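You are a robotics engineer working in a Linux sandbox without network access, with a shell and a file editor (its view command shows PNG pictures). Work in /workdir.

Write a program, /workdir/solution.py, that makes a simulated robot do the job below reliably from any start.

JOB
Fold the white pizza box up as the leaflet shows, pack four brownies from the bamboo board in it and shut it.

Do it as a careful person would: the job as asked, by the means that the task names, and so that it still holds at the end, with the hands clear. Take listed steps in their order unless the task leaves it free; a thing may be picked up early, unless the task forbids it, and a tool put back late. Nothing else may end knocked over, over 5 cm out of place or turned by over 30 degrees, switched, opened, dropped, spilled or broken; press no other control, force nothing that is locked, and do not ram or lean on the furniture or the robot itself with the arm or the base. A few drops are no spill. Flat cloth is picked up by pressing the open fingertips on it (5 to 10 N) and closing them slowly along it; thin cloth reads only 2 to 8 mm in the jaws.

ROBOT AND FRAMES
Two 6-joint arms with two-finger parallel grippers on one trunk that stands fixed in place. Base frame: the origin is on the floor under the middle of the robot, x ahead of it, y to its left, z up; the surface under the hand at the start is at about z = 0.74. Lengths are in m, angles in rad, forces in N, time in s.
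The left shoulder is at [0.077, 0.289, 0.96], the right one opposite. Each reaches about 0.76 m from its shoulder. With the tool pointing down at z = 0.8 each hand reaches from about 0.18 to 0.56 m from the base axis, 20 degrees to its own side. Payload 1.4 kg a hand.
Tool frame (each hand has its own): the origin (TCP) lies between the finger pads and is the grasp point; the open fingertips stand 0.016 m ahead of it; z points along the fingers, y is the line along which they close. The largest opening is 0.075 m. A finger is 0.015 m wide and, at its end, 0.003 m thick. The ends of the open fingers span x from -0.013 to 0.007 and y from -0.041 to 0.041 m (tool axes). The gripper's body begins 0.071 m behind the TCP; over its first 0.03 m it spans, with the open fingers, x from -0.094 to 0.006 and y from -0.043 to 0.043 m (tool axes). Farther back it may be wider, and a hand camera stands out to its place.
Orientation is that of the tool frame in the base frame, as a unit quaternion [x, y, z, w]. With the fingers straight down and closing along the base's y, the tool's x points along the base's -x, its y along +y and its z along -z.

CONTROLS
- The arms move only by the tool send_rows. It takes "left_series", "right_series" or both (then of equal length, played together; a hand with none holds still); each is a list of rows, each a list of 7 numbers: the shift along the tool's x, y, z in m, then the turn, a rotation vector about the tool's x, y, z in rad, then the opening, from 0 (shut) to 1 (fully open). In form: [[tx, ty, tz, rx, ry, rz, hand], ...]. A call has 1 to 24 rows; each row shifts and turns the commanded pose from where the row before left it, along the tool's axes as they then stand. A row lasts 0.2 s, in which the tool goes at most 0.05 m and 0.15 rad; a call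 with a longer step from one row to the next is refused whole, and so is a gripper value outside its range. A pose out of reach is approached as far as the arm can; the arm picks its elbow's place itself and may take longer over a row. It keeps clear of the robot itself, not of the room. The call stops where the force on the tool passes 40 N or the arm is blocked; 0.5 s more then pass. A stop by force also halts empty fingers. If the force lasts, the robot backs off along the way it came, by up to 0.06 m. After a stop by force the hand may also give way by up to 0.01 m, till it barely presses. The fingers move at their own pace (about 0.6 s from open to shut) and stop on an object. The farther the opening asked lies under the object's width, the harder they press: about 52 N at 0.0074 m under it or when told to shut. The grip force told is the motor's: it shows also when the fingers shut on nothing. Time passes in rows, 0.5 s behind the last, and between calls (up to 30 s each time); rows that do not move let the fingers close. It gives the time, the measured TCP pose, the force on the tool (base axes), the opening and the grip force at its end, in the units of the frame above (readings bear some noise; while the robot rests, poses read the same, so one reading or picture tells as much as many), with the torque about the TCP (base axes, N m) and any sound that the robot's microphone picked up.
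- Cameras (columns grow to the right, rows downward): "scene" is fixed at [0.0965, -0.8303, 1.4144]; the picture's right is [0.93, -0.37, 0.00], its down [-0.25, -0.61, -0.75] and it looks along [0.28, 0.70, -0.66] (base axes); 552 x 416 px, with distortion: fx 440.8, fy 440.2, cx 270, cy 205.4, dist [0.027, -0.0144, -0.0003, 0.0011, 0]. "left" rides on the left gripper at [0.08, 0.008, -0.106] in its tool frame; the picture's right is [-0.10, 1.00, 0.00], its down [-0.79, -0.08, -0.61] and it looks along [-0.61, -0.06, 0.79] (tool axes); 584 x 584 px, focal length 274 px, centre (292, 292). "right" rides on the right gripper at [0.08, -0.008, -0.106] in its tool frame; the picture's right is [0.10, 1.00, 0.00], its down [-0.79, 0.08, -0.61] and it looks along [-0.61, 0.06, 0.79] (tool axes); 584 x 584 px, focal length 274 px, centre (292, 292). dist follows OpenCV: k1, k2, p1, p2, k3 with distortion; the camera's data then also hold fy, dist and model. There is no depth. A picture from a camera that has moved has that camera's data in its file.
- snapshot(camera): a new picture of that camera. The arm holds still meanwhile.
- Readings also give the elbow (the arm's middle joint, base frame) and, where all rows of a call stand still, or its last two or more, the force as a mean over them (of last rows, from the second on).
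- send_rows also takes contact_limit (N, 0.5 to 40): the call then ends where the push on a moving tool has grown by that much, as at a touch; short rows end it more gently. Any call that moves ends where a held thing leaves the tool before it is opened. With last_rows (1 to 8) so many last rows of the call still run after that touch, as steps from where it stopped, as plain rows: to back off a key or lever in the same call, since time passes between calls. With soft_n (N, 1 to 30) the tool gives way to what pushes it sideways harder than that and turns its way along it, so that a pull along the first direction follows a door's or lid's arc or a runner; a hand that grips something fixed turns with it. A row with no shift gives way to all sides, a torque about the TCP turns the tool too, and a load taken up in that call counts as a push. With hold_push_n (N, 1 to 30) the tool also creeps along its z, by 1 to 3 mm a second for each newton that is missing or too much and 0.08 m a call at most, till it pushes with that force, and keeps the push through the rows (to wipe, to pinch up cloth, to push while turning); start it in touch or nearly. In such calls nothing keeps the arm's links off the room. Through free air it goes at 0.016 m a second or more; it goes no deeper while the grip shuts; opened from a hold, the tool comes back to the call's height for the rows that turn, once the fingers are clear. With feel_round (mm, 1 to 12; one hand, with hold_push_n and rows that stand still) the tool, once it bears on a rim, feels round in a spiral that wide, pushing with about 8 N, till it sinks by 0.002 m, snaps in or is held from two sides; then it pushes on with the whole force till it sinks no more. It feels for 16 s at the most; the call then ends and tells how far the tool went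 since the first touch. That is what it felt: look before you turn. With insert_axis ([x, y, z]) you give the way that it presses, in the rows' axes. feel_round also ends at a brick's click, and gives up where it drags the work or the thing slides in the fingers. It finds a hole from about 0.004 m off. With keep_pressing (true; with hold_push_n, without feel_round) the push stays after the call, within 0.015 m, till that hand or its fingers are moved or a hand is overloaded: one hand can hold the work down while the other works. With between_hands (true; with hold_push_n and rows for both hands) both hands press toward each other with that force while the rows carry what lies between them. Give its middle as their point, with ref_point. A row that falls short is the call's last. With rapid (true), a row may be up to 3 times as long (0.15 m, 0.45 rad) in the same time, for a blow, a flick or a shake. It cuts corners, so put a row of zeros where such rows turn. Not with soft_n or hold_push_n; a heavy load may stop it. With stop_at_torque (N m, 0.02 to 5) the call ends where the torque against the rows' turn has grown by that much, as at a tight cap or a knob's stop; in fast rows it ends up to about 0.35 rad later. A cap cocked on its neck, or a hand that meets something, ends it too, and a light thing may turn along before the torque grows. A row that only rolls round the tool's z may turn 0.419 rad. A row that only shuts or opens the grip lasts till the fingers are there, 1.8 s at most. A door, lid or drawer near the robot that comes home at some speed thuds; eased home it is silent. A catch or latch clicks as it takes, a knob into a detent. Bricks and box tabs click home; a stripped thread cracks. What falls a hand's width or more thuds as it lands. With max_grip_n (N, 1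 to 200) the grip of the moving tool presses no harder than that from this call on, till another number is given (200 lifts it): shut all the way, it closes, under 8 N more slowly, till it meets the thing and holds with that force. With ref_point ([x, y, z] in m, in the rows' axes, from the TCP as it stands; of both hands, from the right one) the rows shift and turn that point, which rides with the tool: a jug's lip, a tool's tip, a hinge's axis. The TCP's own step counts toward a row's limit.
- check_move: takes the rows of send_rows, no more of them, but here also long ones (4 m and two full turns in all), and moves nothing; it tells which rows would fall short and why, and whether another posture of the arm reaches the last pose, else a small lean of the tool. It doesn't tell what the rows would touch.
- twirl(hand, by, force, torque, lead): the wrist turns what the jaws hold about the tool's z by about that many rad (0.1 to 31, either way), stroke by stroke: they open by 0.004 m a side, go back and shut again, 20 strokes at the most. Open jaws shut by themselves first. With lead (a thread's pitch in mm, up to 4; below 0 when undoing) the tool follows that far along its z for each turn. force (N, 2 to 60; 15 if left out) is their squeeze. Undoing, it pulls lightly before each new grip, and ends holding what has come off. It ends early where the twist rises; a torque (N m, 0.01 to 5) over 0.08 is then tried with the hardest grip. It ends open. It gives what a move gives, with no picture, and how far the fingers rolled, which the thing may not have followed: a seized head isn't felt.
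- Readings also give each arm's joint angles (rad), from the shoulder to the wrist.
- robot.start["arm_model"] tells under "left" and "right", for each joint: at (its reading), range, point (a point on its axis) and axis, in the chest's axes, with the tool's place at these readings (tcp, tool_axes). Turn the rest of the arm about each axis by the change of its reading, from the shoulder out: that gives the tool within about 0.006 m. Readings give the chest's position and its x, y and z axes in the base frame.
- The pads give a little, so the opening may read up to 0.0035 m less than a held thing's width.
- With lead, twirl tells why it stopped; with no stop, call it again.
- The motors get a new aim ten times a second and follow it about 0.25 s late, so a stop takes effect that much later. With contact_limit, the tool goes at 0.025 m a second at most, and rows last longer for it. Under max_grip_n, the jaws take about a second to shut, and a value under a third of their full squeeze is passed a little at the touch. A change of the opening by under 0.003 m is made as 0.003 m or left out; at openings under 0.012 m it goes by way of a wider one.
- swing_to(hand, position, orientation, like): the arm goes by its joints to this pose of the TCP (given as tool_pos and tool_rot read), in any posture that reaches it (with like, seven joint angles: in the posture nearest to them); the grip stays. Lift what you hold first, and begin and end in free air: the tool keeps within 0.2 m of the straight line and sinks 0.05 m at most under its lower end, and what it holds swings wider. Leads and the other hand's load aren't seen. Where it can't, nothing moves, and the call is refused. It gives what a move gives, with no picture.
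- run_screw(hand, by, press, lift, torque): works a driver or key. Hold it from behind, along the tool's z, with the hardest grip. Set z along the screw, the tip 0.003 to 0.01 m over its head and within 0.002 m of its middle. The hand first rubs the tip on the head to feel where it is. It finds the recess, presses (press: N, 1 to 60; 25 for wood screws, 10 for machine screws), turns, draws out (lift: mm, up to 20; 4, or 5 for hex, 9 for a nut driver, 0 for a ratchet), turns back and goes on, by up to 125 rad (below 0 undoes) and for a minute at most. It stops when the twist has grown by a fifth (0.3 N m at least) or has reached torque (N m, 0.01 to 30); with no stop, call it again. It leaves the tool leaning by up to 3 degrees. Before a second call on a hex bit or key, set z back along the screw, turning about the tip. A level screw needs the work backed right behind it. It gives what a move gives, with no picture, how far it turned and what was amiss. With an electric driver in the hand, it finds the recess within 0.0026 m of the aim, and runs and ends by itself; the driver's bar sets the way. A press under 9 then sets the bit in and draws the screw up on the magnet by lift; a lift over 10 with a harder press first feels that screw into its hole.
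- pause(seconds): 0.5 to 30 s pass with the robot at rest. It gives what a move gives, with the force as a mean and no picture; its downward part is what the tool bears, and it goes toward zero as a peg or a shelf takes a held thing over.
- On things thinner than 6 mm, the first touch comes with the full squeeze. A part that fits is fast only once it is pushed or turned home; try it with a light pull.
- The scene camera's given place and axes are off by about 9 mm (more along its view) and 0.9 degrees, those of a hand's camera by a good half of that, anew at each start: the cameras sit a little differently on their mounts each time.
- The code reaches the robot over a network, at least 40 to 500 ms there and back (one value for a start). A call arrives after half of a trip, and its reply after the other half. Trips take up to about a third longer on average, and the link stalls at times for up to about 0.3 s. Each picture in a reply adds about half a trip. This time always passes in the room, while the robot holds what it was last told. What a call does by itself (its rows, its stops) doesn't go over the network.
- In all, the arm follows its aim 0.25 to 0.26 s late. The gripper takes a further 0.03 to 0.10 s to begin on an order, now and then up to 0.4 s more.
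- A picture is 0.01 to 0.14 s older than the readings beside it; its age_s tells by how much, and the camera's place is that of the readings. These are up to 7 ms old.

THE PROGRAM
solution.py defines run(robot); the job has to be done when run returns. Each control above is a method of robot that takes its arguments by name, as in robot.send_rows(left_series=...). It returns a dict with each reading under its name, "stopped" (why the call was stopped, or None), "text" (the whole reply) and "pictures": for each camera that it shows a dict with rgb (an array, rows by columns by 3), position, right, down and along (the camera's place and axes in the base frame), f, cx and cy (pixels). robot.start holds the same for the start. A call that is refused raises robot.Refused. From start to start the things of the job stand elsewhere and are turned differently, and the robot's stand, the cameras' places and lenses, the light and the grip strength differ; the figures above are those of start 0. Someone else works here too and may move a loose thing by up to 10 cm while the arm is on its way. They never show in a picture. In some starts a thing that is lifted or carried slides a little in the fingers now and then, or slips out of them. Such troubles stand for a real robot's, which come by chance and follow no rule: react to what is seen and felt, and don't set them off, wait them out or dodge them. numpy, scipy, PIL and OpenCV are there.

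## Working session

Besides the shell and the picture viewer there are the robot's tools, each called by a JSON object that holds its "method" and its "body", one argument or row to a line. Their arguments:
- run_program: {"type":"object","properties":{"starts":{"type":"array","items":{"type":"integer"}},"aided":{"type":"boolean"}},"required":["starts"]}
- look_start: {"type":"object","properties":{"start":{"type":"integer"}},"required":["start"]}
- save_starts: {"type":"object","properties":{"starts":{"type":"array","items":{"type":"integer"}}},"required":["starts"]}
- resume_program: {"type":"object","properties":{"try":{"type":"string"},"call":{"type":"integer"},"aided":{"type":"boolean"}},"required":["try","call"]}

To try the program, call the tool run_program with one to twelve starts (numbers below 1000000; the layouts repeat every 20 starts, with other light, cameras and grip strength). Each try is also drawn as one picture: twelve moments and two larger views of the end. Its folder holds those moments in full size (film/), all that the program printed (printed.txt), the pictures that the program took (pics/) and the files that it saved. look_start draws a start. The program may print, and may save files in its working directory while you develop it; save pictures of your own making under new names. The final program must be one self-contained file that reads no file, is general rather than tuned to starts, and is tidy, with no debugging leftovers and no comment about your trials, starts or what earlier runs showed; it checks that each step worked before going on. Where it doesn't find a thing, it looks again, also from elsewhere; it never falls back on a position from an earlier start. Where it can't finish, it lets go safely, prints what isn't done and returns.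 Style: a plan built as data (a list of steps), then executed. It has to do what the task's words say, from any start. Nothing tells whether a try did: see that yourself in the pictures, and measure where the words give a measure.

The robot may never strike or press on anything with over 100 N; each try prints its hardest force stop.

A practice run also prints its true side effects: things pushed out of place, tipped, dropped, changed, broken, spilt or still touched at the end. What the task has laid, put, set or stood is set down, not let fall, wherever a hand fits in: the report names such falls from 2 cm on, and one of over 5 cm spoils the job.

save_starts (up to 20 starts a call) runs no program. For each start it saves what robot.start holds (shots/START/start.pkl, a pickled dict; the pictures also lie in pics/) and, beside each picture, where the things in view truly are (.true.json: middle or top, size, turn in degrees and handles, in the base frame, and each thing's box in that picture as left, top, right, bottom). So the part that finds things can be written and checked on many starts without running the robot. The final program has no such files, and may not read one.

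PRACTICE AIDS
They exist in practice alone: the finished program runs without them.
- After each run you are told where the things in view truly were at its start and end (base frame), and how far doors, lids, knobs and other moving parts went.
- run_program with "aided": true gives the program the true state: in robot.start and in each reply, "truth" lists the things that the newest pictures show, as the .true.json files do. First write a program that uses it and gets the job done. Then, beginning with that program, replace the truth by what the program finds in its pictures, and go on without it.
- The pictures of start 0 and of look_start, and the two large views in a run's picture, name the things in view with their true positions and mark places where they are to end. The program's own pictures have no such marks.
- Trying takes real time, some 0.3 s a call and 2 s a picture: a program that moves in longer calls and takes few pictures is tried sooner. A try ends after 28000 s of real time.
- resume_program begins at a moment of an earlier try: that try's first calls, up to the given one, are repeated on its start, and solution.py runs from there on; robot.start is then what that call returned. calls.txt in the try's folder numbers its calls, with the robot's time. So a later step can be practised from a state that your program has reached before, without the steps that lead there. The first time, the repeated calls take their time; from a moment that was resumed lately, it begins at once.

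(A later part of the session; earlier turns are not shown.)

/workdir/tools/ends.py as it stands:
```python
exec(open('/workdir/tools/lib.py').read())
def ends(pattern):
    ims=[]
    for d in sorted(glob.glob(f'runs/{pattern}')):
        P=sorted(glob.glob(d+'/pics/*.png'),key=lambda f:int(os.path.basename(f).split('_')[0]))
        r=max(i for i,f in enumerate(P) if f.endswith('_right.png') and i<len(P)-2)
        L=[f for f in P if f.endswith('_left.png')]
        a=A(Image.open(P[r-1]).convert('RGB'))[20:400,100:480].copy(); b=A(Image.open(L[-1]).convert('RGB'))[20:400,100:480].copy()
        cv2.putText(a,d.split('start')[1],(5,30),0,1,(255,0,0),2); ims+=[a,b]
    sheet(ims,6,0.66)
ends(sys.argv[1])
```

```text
truly, parts that move: white pizza box right side turns from 90 (shut) to 0 (open) degrees: 0 at the start, 0 to 103.7 on the way, 89.5 at the end; white pizza box right front ear turns from 90 (shut) to 0 (open) degrees: -0 at the start, -0 to 172 on the way, 89.6 at the end; white pizza box front wall turns from 90 (shut) to 0 (open) degrees: -0 at the start, -0.2 to 108.4 on the way, 89.6 at the end; white pizza box right back ear turns from 90 (shut) to 0 (open) degrees: 0 at the start, 0 to 172 on the way, 92.1 at the end; white pizza box wall top turns from 90 (shut) to 0 (open) degrees: -0 at the start, -0 to 80.9 on the way, 75.6 at the end; white pizza box inner wall turns from 90 (shut) to 0 (open) degrees: 0 at the start, 0 to 147 on the way, 103.3 at the end; white pizza box back wall turns from 90 (shut) to 0 (open) degrees: -0 at the start, -1.1 to 90.5 on the way, 88.8 at the end; white pizza box left side turns from 90 (shut) to 0 (open) degrees: 0 at the start, 0 to 104.4 on the way, 89.5 at the end
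The box is folded, packed and shut.

start 1020: the program ran to its end; ended at 1435 s after 849 calls; force stops 0; side effects: none; picture: runs/080_start1020/film.png
truly, at the start (base frame, m): white pizza box middle [0.397, -0.187, 0.741], turned 178.0 degrees; brownie middle [0.341, 0.063, 0.762], turned -86.0 degrees; white pizza box inside top [0.397, -0.188, 0.743], turned 178.0 degrees; brownie middle [0.426, 0.071, 0.762], turned -81.0 degrees; brownie middle [0.417, 0.157, 0.762], turned -88.0 degrees; brownie middle [0.333, 0.148, 0.762], turned -79.0 degrees; bamboo board middle [0.38, 0.11, 0.746], turned -83.0 degrees; white pizza box right front ear middle [0.291, -0.065, 0.741], turned to -0.0 degrees (shut 90.0, open 0.0); white pizza box right side middle [0.286, -0.182, 0.741], turned to 0.0 degrees (shut 90.0, open 0.0); white pizza box inner wall middle [0.404, -0.017, 0.741], turned to 0.0 degrees (shut 90.0, open 0.0); white pizza box front wall middle [0.402, -0.071, 0.741], turned to -0.0 degrees (shut 90.0, open 0.0); white pizza box wall top middle [0.403, -0.044, 0.741], turned to -0.0 degrees (shut 90.0, open 0.0); white pizza box right back ear middle [0.282, -0.297, 0.741], turned to 0.0 degrees (shut 90.0, open 0.0); white pizza box left front ear middle [0.512, -0.074, 0.741], turned to -0.0 degrees (shut 90.0, open 0.0); white pizza box back wall middle [0.392, -0.302, 0.741], turned to -0.0 degrees (shut 90.0, open 0.0); white pizza box left side middle [0.507, -0.191, 0.741], turned to 0.0 degrees (shut 90.0, open 0.0)
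truly, at the end (base frame, m): bamboo board middle [0.38, 0.11, 0.746], turned -83.0 degrees; white pizza box right back ear middle [0.328, -0.237, 0.766], turned to 90.4 degrees (shut 90.0, open 0.0); white pizza box back wall middle [0.388, -0.24, 0.766], turned to 88.0 degrees (shut 90.0, open 0.0); white pizza box lid middle [0.385, -0.154, 0.792], turned to 90.4 degrees (shut 90.0, open 0.0); white pizza box right lid wing middle [0.302, -0.153, 0.773], turned to 87.6 degrees (shut 90.0, open 0.0); white pizza box wall top middle [0.382, -0.059, 0.79], turned to 78.4 degrees (shut 90.0, open 0.0); white pizza box right side middle [0.298, -0.15, 0.766], turned to 89.0 degrees (shut 90.0, open 0.0); white pizza box front wall middle [0.382, -0.056, 0.766], turned to 89.5 degrees (shut 90.0, open 0.0); white pizza box lid flap middle [0.382, -0.067, 0.775], turned to 89.1 degrees (shut 90.0, open 0.0); white pizza box inner wall middle [0.382, -0.063, 0.767], turned to 100.6 degrees (shut 90.0, open 0.0); white pizza box left lid wing middle [0.467, -0.147, 0.773], turned to 88.6 degrees (shut 90.0, open 0.0); white pizza box left side middle [0.472, -0.144, 0.766], turned to 89.0 degrees (shut 90.0, open 0.0)
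truly, parts that move: white pizza box right front ear turns from 90 (shut) to 0 (open) degrees: -0 at the start, -0 to 172 on the way, 89.6 at the end; white pizza box right side turns from 90 (shut) to 0 (open) degrees: 0 at the start, 0 to 103.8 on the way, 89 at the end; white pizza box inner wall turns from 90 (shut) to 0 (open) degrees: 0 at the start, -0.1 to 143.9 on the way, 100.6 at the end; white pizza box front wall turns from 90 (shut) to 0 (open) degrees: -0 at the start, -0.3 to 108.6 on the way, 89.5 at the end; white pizza box wall top turns from 90 (shut) to 0 (open) degrees: -0 at the start, -0 to 83.4 on the way, 78.4 at the end; white pizza box right back ear turns from 90 (shut) to 0 (open) degrees: 0 at the start, 0 to 172 on the way, 90.4 at the end; white pizza box left front ear turns from 90 (shut) to 0 (open) degrees: -0 at the start, -0.1 to 172 on the way, 89.6 at the end; white pizza box back wall turns from 90 (shut) to 0 (open) degrees: -0 at the start, -0.3 to 90.6 on the way, 88 at the end
The box is folded, packed and shut.

start 1021: the program ran to its end; ended at 1434 s after 865 calls; force stops 0; side effects: none; picture: runs/080_start1021/film.png
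truly, at the start (base frame, m): white pizza box middle [0.383, -0.185, 0.741], turned -172.0 degrees; brownie middle [0.425, 0.077, 0.762], turned -86.0 degrees; white pizza box inside top [0.383, -0.187, 0.743], turned -172.0 degrees; brownie middle [0.338, 0.162, 0.762], turned -84.0 degrees; brownie middle [0.423, 0.163, 0.762], turned -93.0 degrees; brownie middle [0.339, 0.077, 0.762], turned -91.0 degrees; bamboo board middle [0.381, 0.12, 0.746], turned -88.0 degrees; white pizza box right side middle [0.274, -0.201, 0.741], turned to 0.0 degrees (shut 90.0, open 0.0); white pizza box front wall middle [0.367, -0.071, 0.741], turned to -0.0 degrees (shut 90.0, open 0.0); white pizza box inner wall middle [0.359, -0.017, 0.741], turned to 0.0 degrees (shut 90.0, open 0.0); white pizza box back wall middle [0.4, -0.3, 0.741], turned to -0.0 degrees (shut 90.0, open 0.0); white pizza box right front ear middle [0.257, -0.085, 0.741], turned to -0.0 degrees (shut 90.0, open 0.0); white pizza box wall top middle [0.363, -0.043, 0.741], turned to -0.0 degrees (shut 90.0, open 0.0); white pizza box left side middle [0.493, -0.169, 0.741], turned to 0.0 degrees (shut 90.0, open 0.0); white pizza box right back ear middle [0.29, -0.315, 0.741], turned to 0.0 degrees (shut 90.0, open 0.0); white pizza box left front ear middle [0.476, -0.053, 0.741], turned to -0.0 degrees (shut 90.0, open 0.0)
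truly, at the end (base frame, m): bamboo board middle [0.381, 0.12, 0.746], turned -88.0 degrees; white pizza box right back ear middle [0.33, -0.23, 0.766], turned to 91.0 degrees (shut 90.0, open 0.0); white pizza box back wall middle [0.39, -0.234, 0.766], turned to 88.4 degrees (shut 90.0, open 0.0); white pizza box wall top middle [0.387, -0.053, 0.79], turned to 77.1 degrees (shut 90.0, open 0.0); white pizza box right lid wing middle [0.307, -0.147, 0.767], turned to 91.9 degrees (shut 90.0, open 0.0); white pizza box lid middle [0.389, -0.148, 0.786], turned to 93.8 degrees (shut 90.0, open 0.0); white pizza box right side middle [0.302, -0.143, 0.766], turned to 89.5 degrees (shut 90.0, open 0.0); white pizza box front wall middle [0.387, -0.05, 0.766], turned to 89.6 degrees (shut 90.0, open 0.0); white pizza box inner wall middle [0.387, -0.057, 0.767], turned to 101.9 degrees (shut 90.0, open 0.0); white pizza box left lid wing middle [0.472, -0.144, 0.767], turned to 87.8 degrees (shut 90.0, open 0.0); white pizza box left side middle [0.476, -0.14, 0.766], turned to 89.5 degrees (shut 90.0, open 0.0)
truly, parts that move: white pizza box right side turns from 90 (shut) to 0 (open) degrees: 0 at the start, 0 to 103 on the way, 89.5 at the end; white pizza box front wall turns from 90 (shut) to 0 (open) degrees: -0 at the start, -0.1 to 109.3 on the way, 89.6 at the end; white pizza box inner wall turns from 90 (shut) to 0 (open) degrees: 0 at the start, -0.1 to 149.2 on the way, 101.9 at the end; white pizza box back wall turns from 90 (shut) to 0 (open) degrees: -0 at the start, -0.4 to 90.5 on the way, 88.4 at the end; white pizza box right front ear turns from 90 (shut) to 0 (open) degrees: -0 at the start, -0 to 172 on the way, 89.6 at the end; white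 pizza box wall top turns from 90 (shut) to 0 (open) degrees: -0 at the start, -0 to 82.1 on the way, 77.1 at the end; white pizza box left side turns from 90 (shut) to 0 (open) degrees: 0 at the start, 0 to 104.3 on the way, 89.5 at the end; white pizza box right back ear turns from 90 (shut) to 0 (open) degrees: 0 at the start, 0 to 172 on the way, 91 at the end
The box is folded, packed and shut.

start 1022: the program ran to its end; ended at 1437 s after 854 calls; force stops 0; side effects: none; picture: runs/080_start1022/film.png
truly, at the start (base frame, m): white pizza box middle [0.385, -0.203, 0.741], turned -176.0 degrees; brownie middle [0.435, 0.084, 0.762], turned -77.0 degrees; white pizza box inside top [0.385, -0.205, 0.743], turned -176.0 degrees; brownie middle [0.351, 0.07, 0.762], turned -82.0 degrees; brownie middle [0.336, 0.154, 0.762], turned -75.0 degrees; brownie middle [0.42, 0.169, 0.762], turned -84.0 degrees; bamboo board middle [0.386, 0.12, 0.746], turned -79.0 degrees; white pizza box right front ear middle [0.267, -0.093, 0.741], turned to -0.0 degrees (shut 90.0, open 0.0); white pizza box front wall middle [0.377, -0.088, 0.741], turned to -0.0 degrees (shut 90.0, open 0.0); white pizza box inner wall middle [0.374, -0.033, 0.741], turned to 0.0 degrees (shut 90.0, open 0.0); white pizza box right side middle [0.275, -0.211, 0.741], turned to 0.0 degrees (shut 90.0, open 0.0); white pizza box wall top middle [0.376, -0.06, 0.741], turned to -0.0 degrees (shut 90.0, open 0.0); white pizza box left front ear middle [0.488, -0.078, 0.741], turned to -0.0 degrees (shut 90.0, open 0.0); white pizza box left side middle [0.496, -0.196, 0.741], turned to 0.0 degrees (shut 90.0, open 0.0); white pizza box right back ear middle [0.283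, -0.326, 0.741], turned to 0.0 degrees (shut 90.0, open 0.0); white pizza box back wall middle [0.393, -0.319, 0.741], turned to -0.0 degrees (shut 90.0, open 0.0)
truly, at the end (base frame, m): bamboo board middle [0.386, 0.12, 0.746], turned -79.0 degrees; white pizza box right back ear middle [0.327, -0.224, 0.766], turned to 91.5 degrees (shut 90.0, open 0.0); white pizza box back wall middle [0.387, -0.227, 0.766], turned to 88.8 degrees (shut 90.0, open 0.0); white pizza box wall top middle [0.383, -0.047, 0.79], turned to 76.4 degrees (shut 90.0, open 0.0); white pizza box front wall middle [0.383, -0.044, 0.766], turned to 89.6 degrees (shut 90.0, open 0.0); white pizza box inner wall middle [0.383, -0.051, 0.767], turned to 102.5 degrees (shut 90.0, open 0.0); white pizza box lid flap middle [0.383, -0.055, 0.769], turned to 88.5 degrees (shut 90.0, open 0.0); white pizza box lid middle [0.385, -0.141, 0.789], turned to 91.5 degrees (shut 90.0, open 0.0); white pizza box right lid wing middle [0.302, -0.14, 0.77], turned to 87.7 degrees (shut 90.0, open 0.0); white pizza box right side middle [0.298, -0.137, 0.766], turned to 89.2 degrees (shut 90.0, open 0.0); white pizza box left lid wing middle [0.468, -0.136, 0.77], turned to 87.7 degrees (shut 90.0, open 0.0); white pizza box left side middle [0.472, -0.133, 0.766], turned to 89.2 degrees (shut 90.0, open 0.0)
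truly, parts that move: white pizza box right front ear turns from 90 (shut) to 0 (open) degrees: -0 at the start, -0 to 172 on the way, 89.6 at the end; white pizza box front wall turns from 90 (shut) to 0 (open) degrees: -0 at the start, -0.1 to 106.7 on the way, 89.6 at the end; white pizza box inner wall turns from 90 (shut) to 0 (open) degrees: 0 at the start, -0.1 to 149.4 on the way, 102.5 at the end; white pizza box right side turns from 90 (shut) to 0 (open) degrees: 0 at the start, 0 to 103.4 on the way, 89.2 at the end; white pizza box wall top turns from 90 (shut) to 0 (open) degrees: -0 at the start, -0 to 81.3 on the way, 76.4 at the end; white pizza box left front ear turns from 90 (shut) to 0 (open) degrees: -0 at the start, -1.2 to 172 on the way, 89.6 at the end; white pizza box left side turns from 90 (shut) to 0 (open) degrees: 0 at the start, 0 to 102.4 on the way, 89.2 at the end; white pizza box right back ear turns from 90 (shut) to 0 (open) degrees: 0 at the start, 0 to 172 on the way, 91.5 at the end
The box is folded, packed and shut.
```

```bash
cd /workdir; cmp solution.py runs/080_start1022/solution.py && echo same; cp solution.py old/clean_080.py; cp -r p old/p_080; python3 tools/ends.py '080_*'; for d in runs/080_*; do echo -n "${d#*start}: "; awk '$4=="pause"{p=1} p{printf "%s", $4=="snapshot"?"S":$4=="pause"?"P":"."}' $d/calls.txt | sed -E 's/\.+/./g' | cut -c1-110; echo; done | grep -v '^$'; ls runs/080_start1001/pics | grep png | tail -34 | tr '\n' ' '; grep -nE "open\(|peek|truth|pickle|print\(" solution.py
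```

```text
same
1001: P.SS.SS.S.S.S.S.S.S.S.P.SS.SS.S.S.S.S.P.P.S.SS.S.S.S.S.P.SS.SS.S.S.S.S.P.SS.S.S.S.S.
1012: P.SS.SS.S.S.S.S.S.S.S.P.SS.SS.S.S.S.S.P.SS.SS.S.S.S.S.P.SS.S.S.S.S.
1013: P.SS.SS.S.S.S.S.S.S.S.P.SS.SS.S.S.S.S.P.SS.SS.S.S.S.S.P.SS.S.S.S.S.
1014: P.SS.SS.S.S.S.S.S.S.S.S.P.SS.SS.S.S.S.S.P.SS.SS.S.S.S.S.P.SS.S.S.S.S.
1015: P.SS.SS.S.S.S.S.S.S.S.P.SS.SS.S.S.S.S.P.SS.SS.S.S.S.S.P.P.SS.S.S.S.S.
1016: P.SS.SS.S.S.S.S.S.S.S.P.SS.SS.S.S.S.S.P.SS.SS.S.S.S.S.P.SS.S.S.S.S.
1017: P.SS.SS.S.S.S.S.S.S.S.P.SS.SS.S.S.S.S.P.SS.SS.S.S.S.S.P.SS.S.S.S.S.
1018: P.SS.SS.S.S.S.S.S.S.S.P.SS.SS.S.S.S.S.P.SS.SS.S.S.S.S.P.SS.S.S.S.S.
1019: P.SS.SS.S.S.S.S.S.S.S.P.SS.SS.S.S.S.S.P.SS.SS.S.S.S.S.P.SS.S.S.S.S.
1020: P.SS.SS.S.S.S.S.S.S.S.S.P.SS.SS.S.S.S.P.SS.SS.S.S.S.S.P.SS.S.S.S.S.
1021: P.SS.SS.S.S.S.S.S.S.S.P.P.SS.SS.S.S.S.S.P.SS.SS.S.S.S.S.P.SS.S.S.S.S.
1022: P.SS.SS.S.S.S.S.S.S.S.P.SS.SS.S.S.S.S.S.S.S.S.P.SS.SS.S.S.S.S.P.SS.S.S.S.S.
773_left.png 775_left.png 777_left.png 779_left.png 781_left.png 793_left.png 794_left.png 796_left.png 797_left.png 799_left.png 801_left.png 803_left.png 805_left.png 822_left.png 826_left.png 827_left.png 829_left.png 831_left.png 833_left.png 835_left.png 849_left.png 850_left.png 852_left.png 853_left.png 855_left.png 857_left.png 859_left.png 862_left.png 874_left.png 875_left.png 878_right.png 880_left.png 897_left.png 920_left.png 1839:            print(f'Could not {purpose}: {trouble}.')
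1848:            print('Not done:', '; '.join(purpose for purpose, *_ in PLAN[number:]))
1850:    print('The box is folded, packed and shut.')
```

View /workdir/tmp/a.png

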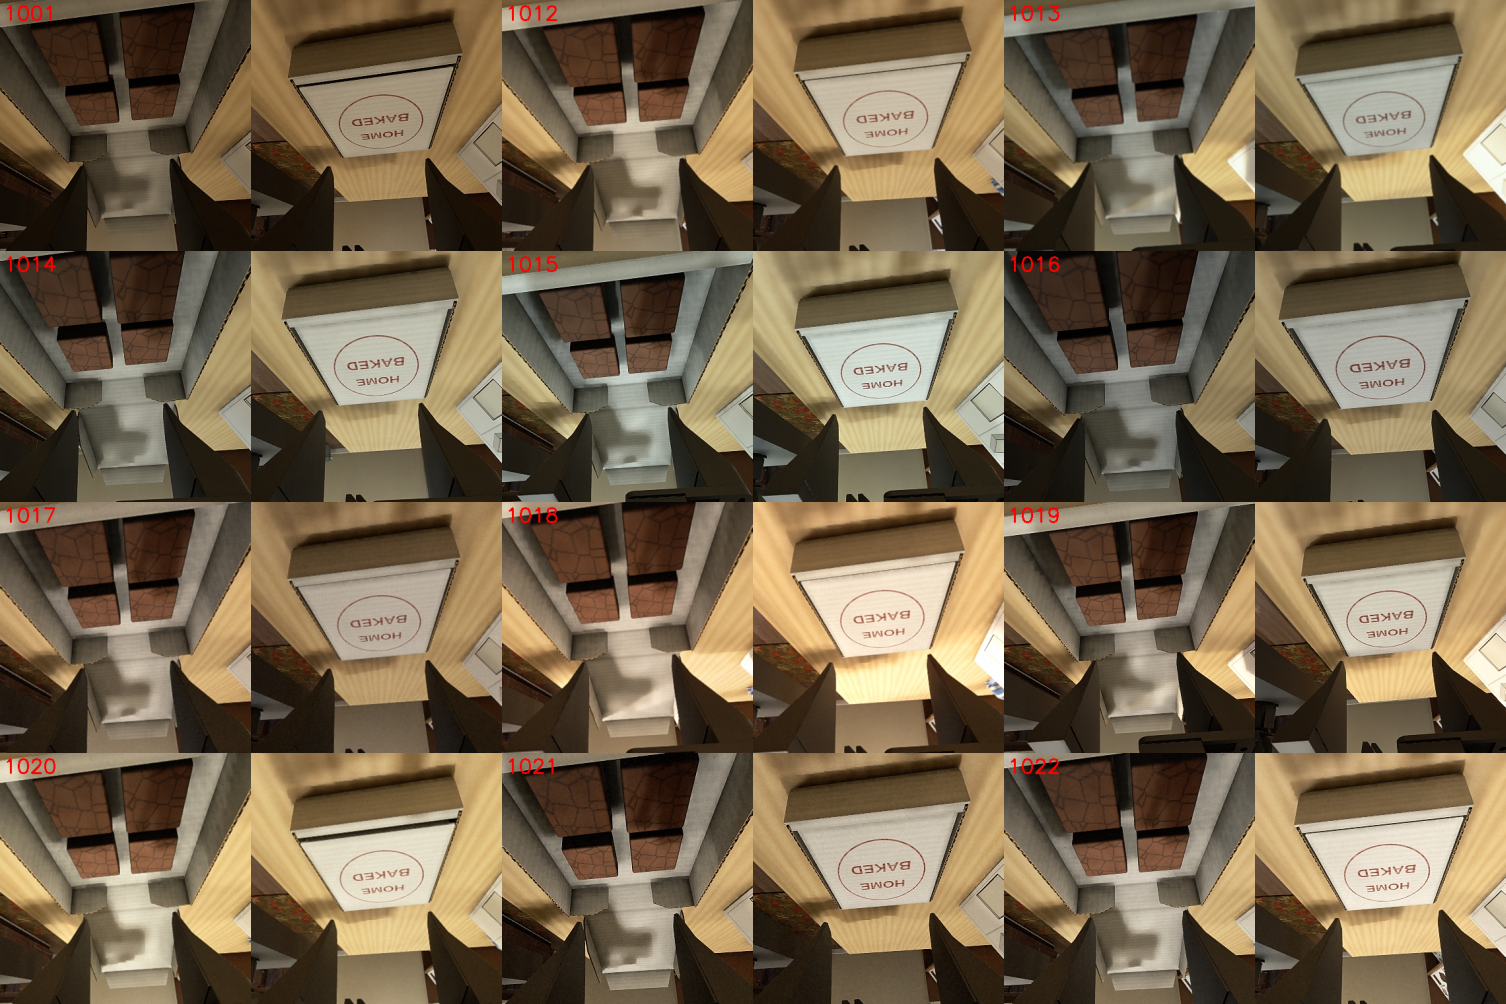

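```bash
cd /workdir && cmp solution.py old/clean_080.py && echo same && python -m py_compile solution.py && echo compiles && wc -l solution.py && grep -nE "truth|open\(|pickle|imwrite|\.save\(" solution.py; ls; ls -d */*080* */*/*080* 2>/dev/null | head -20
```

```text
same
compiles
1850 solution.py
__pycache__
b
build.sh
c
dev
full.txt
lg
old
p
pics
runs
shots
solution.py
start0
tmp
tools
w
old/clean_080.py
old/p_080
runs/080_start1001
runs/080_start1012
runs/080_start1013
runs/080_start1014
runs/080_start1015
runs/080_start1016
runs/080_start1017
runs/080_start1018
runs/080_start1019
runs/080_start1020
runs/080_start1021
runs/080_start1022
```

```bash
cd /workdir && ls runs/080_start1001; cat runs/080_start1001/printed.txt | tail -40; ls runs/080_start1001/pics | tail -70; for d in runs/080_start10{12..22}; do echo "== $d"; tail -4 $d/printed.txt; done
```

```text
calls.txt
film
film.png
pics
printed.txt
solution.py
Could not pack brownie 3: the brownie has slipped from the fingers.
The box is folded, packed and shut.
771_left.json
771_left.png
773_left.json
773_left.png
775_left.json
775_left.png
777_left.json
777_left.png
779_left.json
779_left.png
781_left.json
781_left.png
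793_left.json
793_left.png
794_left.json
794_left.png
796_left.json
796_left.png
797_left.json
797_left.png
799_left.json
799_left.png
801_left.json
801_left.png
803_left.json
803_left.png
805_left.json
805_left.png
822_left.json
822_left.png
826_left.json
826_left.png
827_left.json
827_left.png
829_left.json
829_left.png
831_left.json
831_left.png
833_left.json
833_left.png
835_left.json
835_left.png
849_left.json
849_left.png
850_left.json
850_left.png
852_left.json
852_left.png
853_left.json
853_left.png
855_left.json
855_left.png
857_left.json
857_left.png
859_left.json
859_left.png
862_left.json
862_left.png
874_left.json
874_left.png
875_left.json
875_left.png
878_right.json
878_right.png
880_left.json
880_left.png
897_left.json
897_left.png
920_left.json
920_left.png
== runs/080_start1012
Could not crease the rim: stopped in row 8 (right hand): the force on the tool passed its limit at 50 N (the readings are from after the stop); the commanded pose is now the measured one.
The box is folded, packed and shut.
== runs/080_start1013
The box is folded, packed and shut.
== runs/080_start1014
The box is folded, packed and shut.
== runs/080_start1015
The box is folded, packed and shut.
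== runs/080_start1016
The box is folded, packed and shut.
== runs/080_start1017
The box is folded, packed and shut.
== runs/080_start1018
Could not raise the near side wall: stopped in row 2 (right hand): the force on the tool passed its limit at 40 N (the readings are from after the stop); the commanded pose is now the measured one.
The box is folded, packed and shut.
== runs/080_start1019
The box is folded, packed and shut.
== runs/080_start1020
The box is folded, packed and shut.
== runs/080_start1021
The box is folded, packed and shut.
== runs/080_start1022
The box is folded, packed and shut.
```

```bash
cd /workdir && python -c "
from PIL import Image
ns=[803,805,822,826,829,835]
im=Image.new('RGB',(584*3,584*2))
for i,n in enumerate(ns):
    im.paste(Image.open(f'runs/080_start1001/pics/{n}_left.png').convert('RGB'),((i%3)*584,(i//3)*584))
im.save('tmp/slip1001.png')
"; awk '$1+0>=803 && $1+0<=826' runs/080_start1001/calls.txt | cut -c1-200
```

```text
803 1310.6 s send_rows
804 1312.0 s send_rows
805 1313.1 s pause
806 1314.1 s send_rows
807 1317.5 s send_rows
808 1318.8 s send_rows
809 1320.2 s send_rows
810 1321.0 s send_rows
811 1322.6 s send_rows
812 1323.6 s send_rows
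813 1323.7 s snapshot
814 1324.2 s snapshot
815 1325.1 s swing_to
816 1325.9 s send_rows
817 1326.0 s snapshot
818 1331.0 s send_rows
819 1331.1 s snapshot
820 1333.1 s send_rows
821 1333.9 s send_rows
822 1337.0 s send_rows
823 1338.8 s send_rows
824 1342.8 s send_rows
825 1344.1 s send_rows
826 1345.3 s send_rows
```

View /workdir/tmp/slip1001.png

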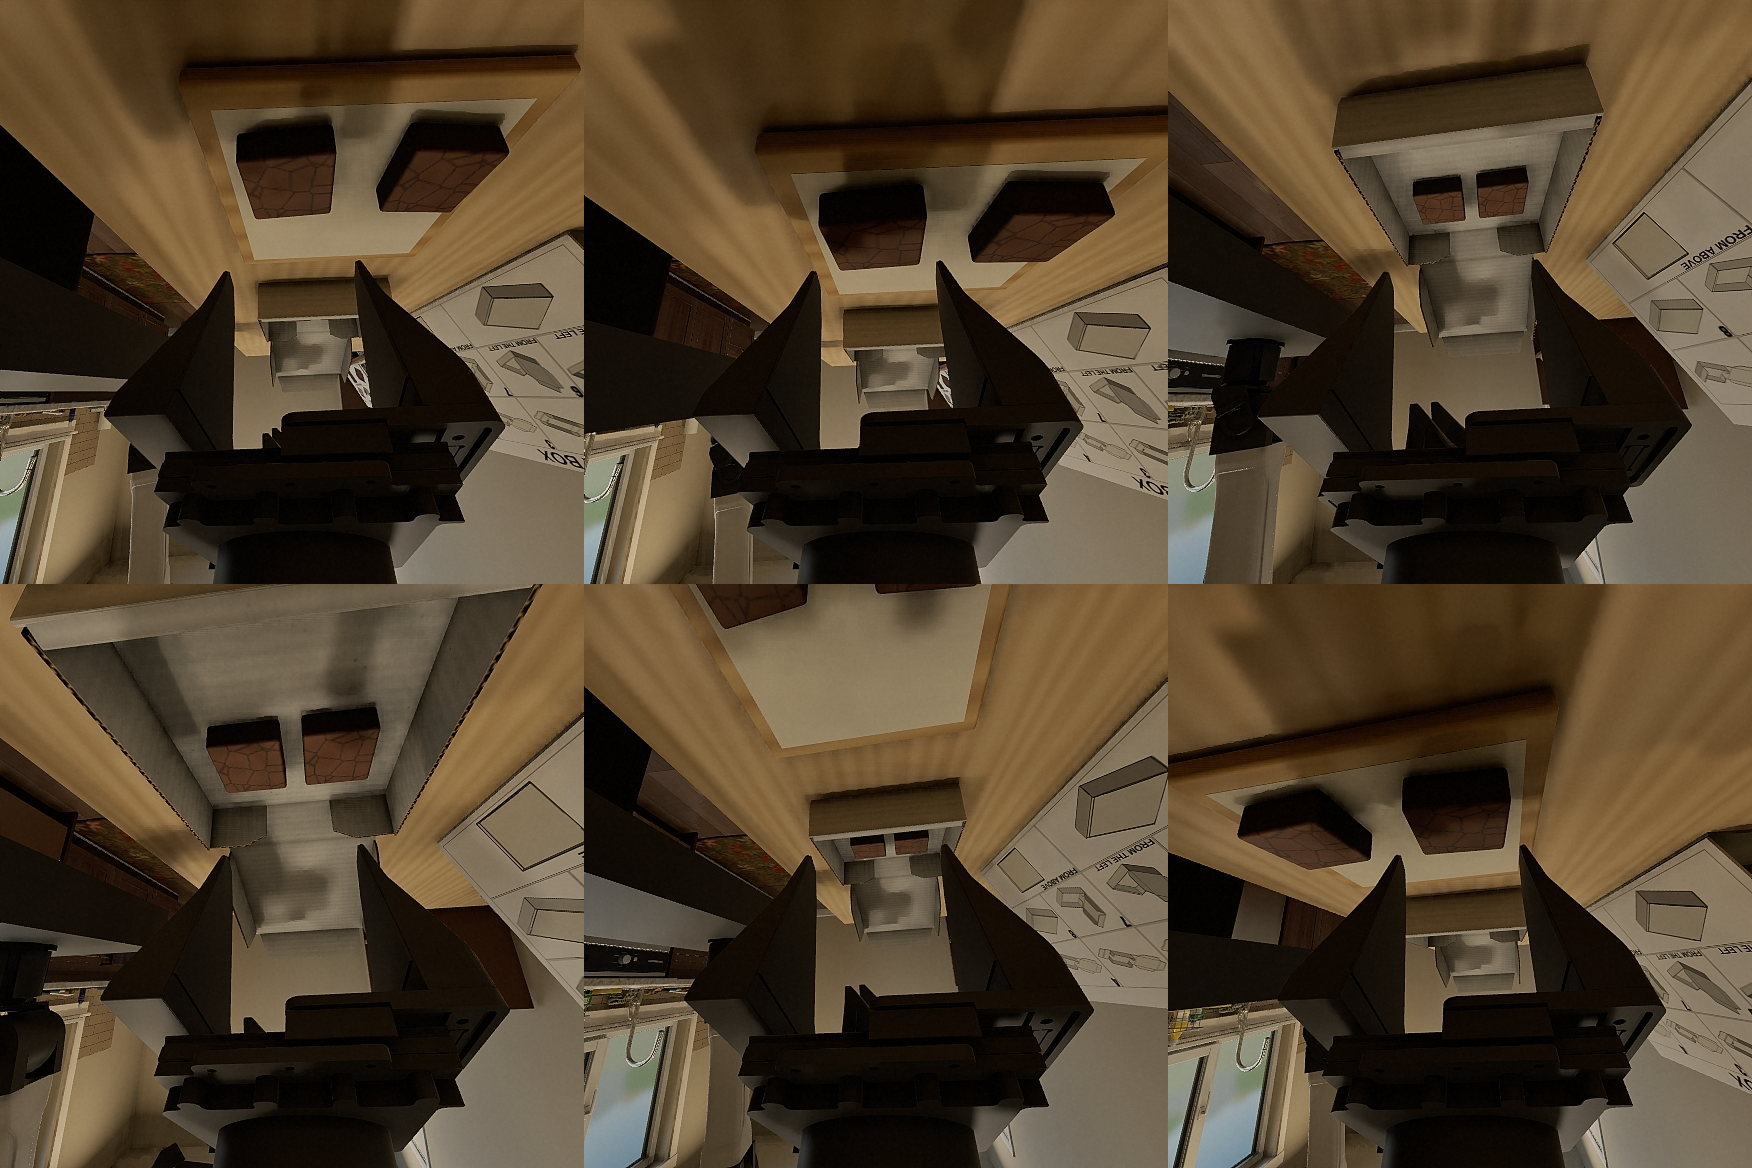

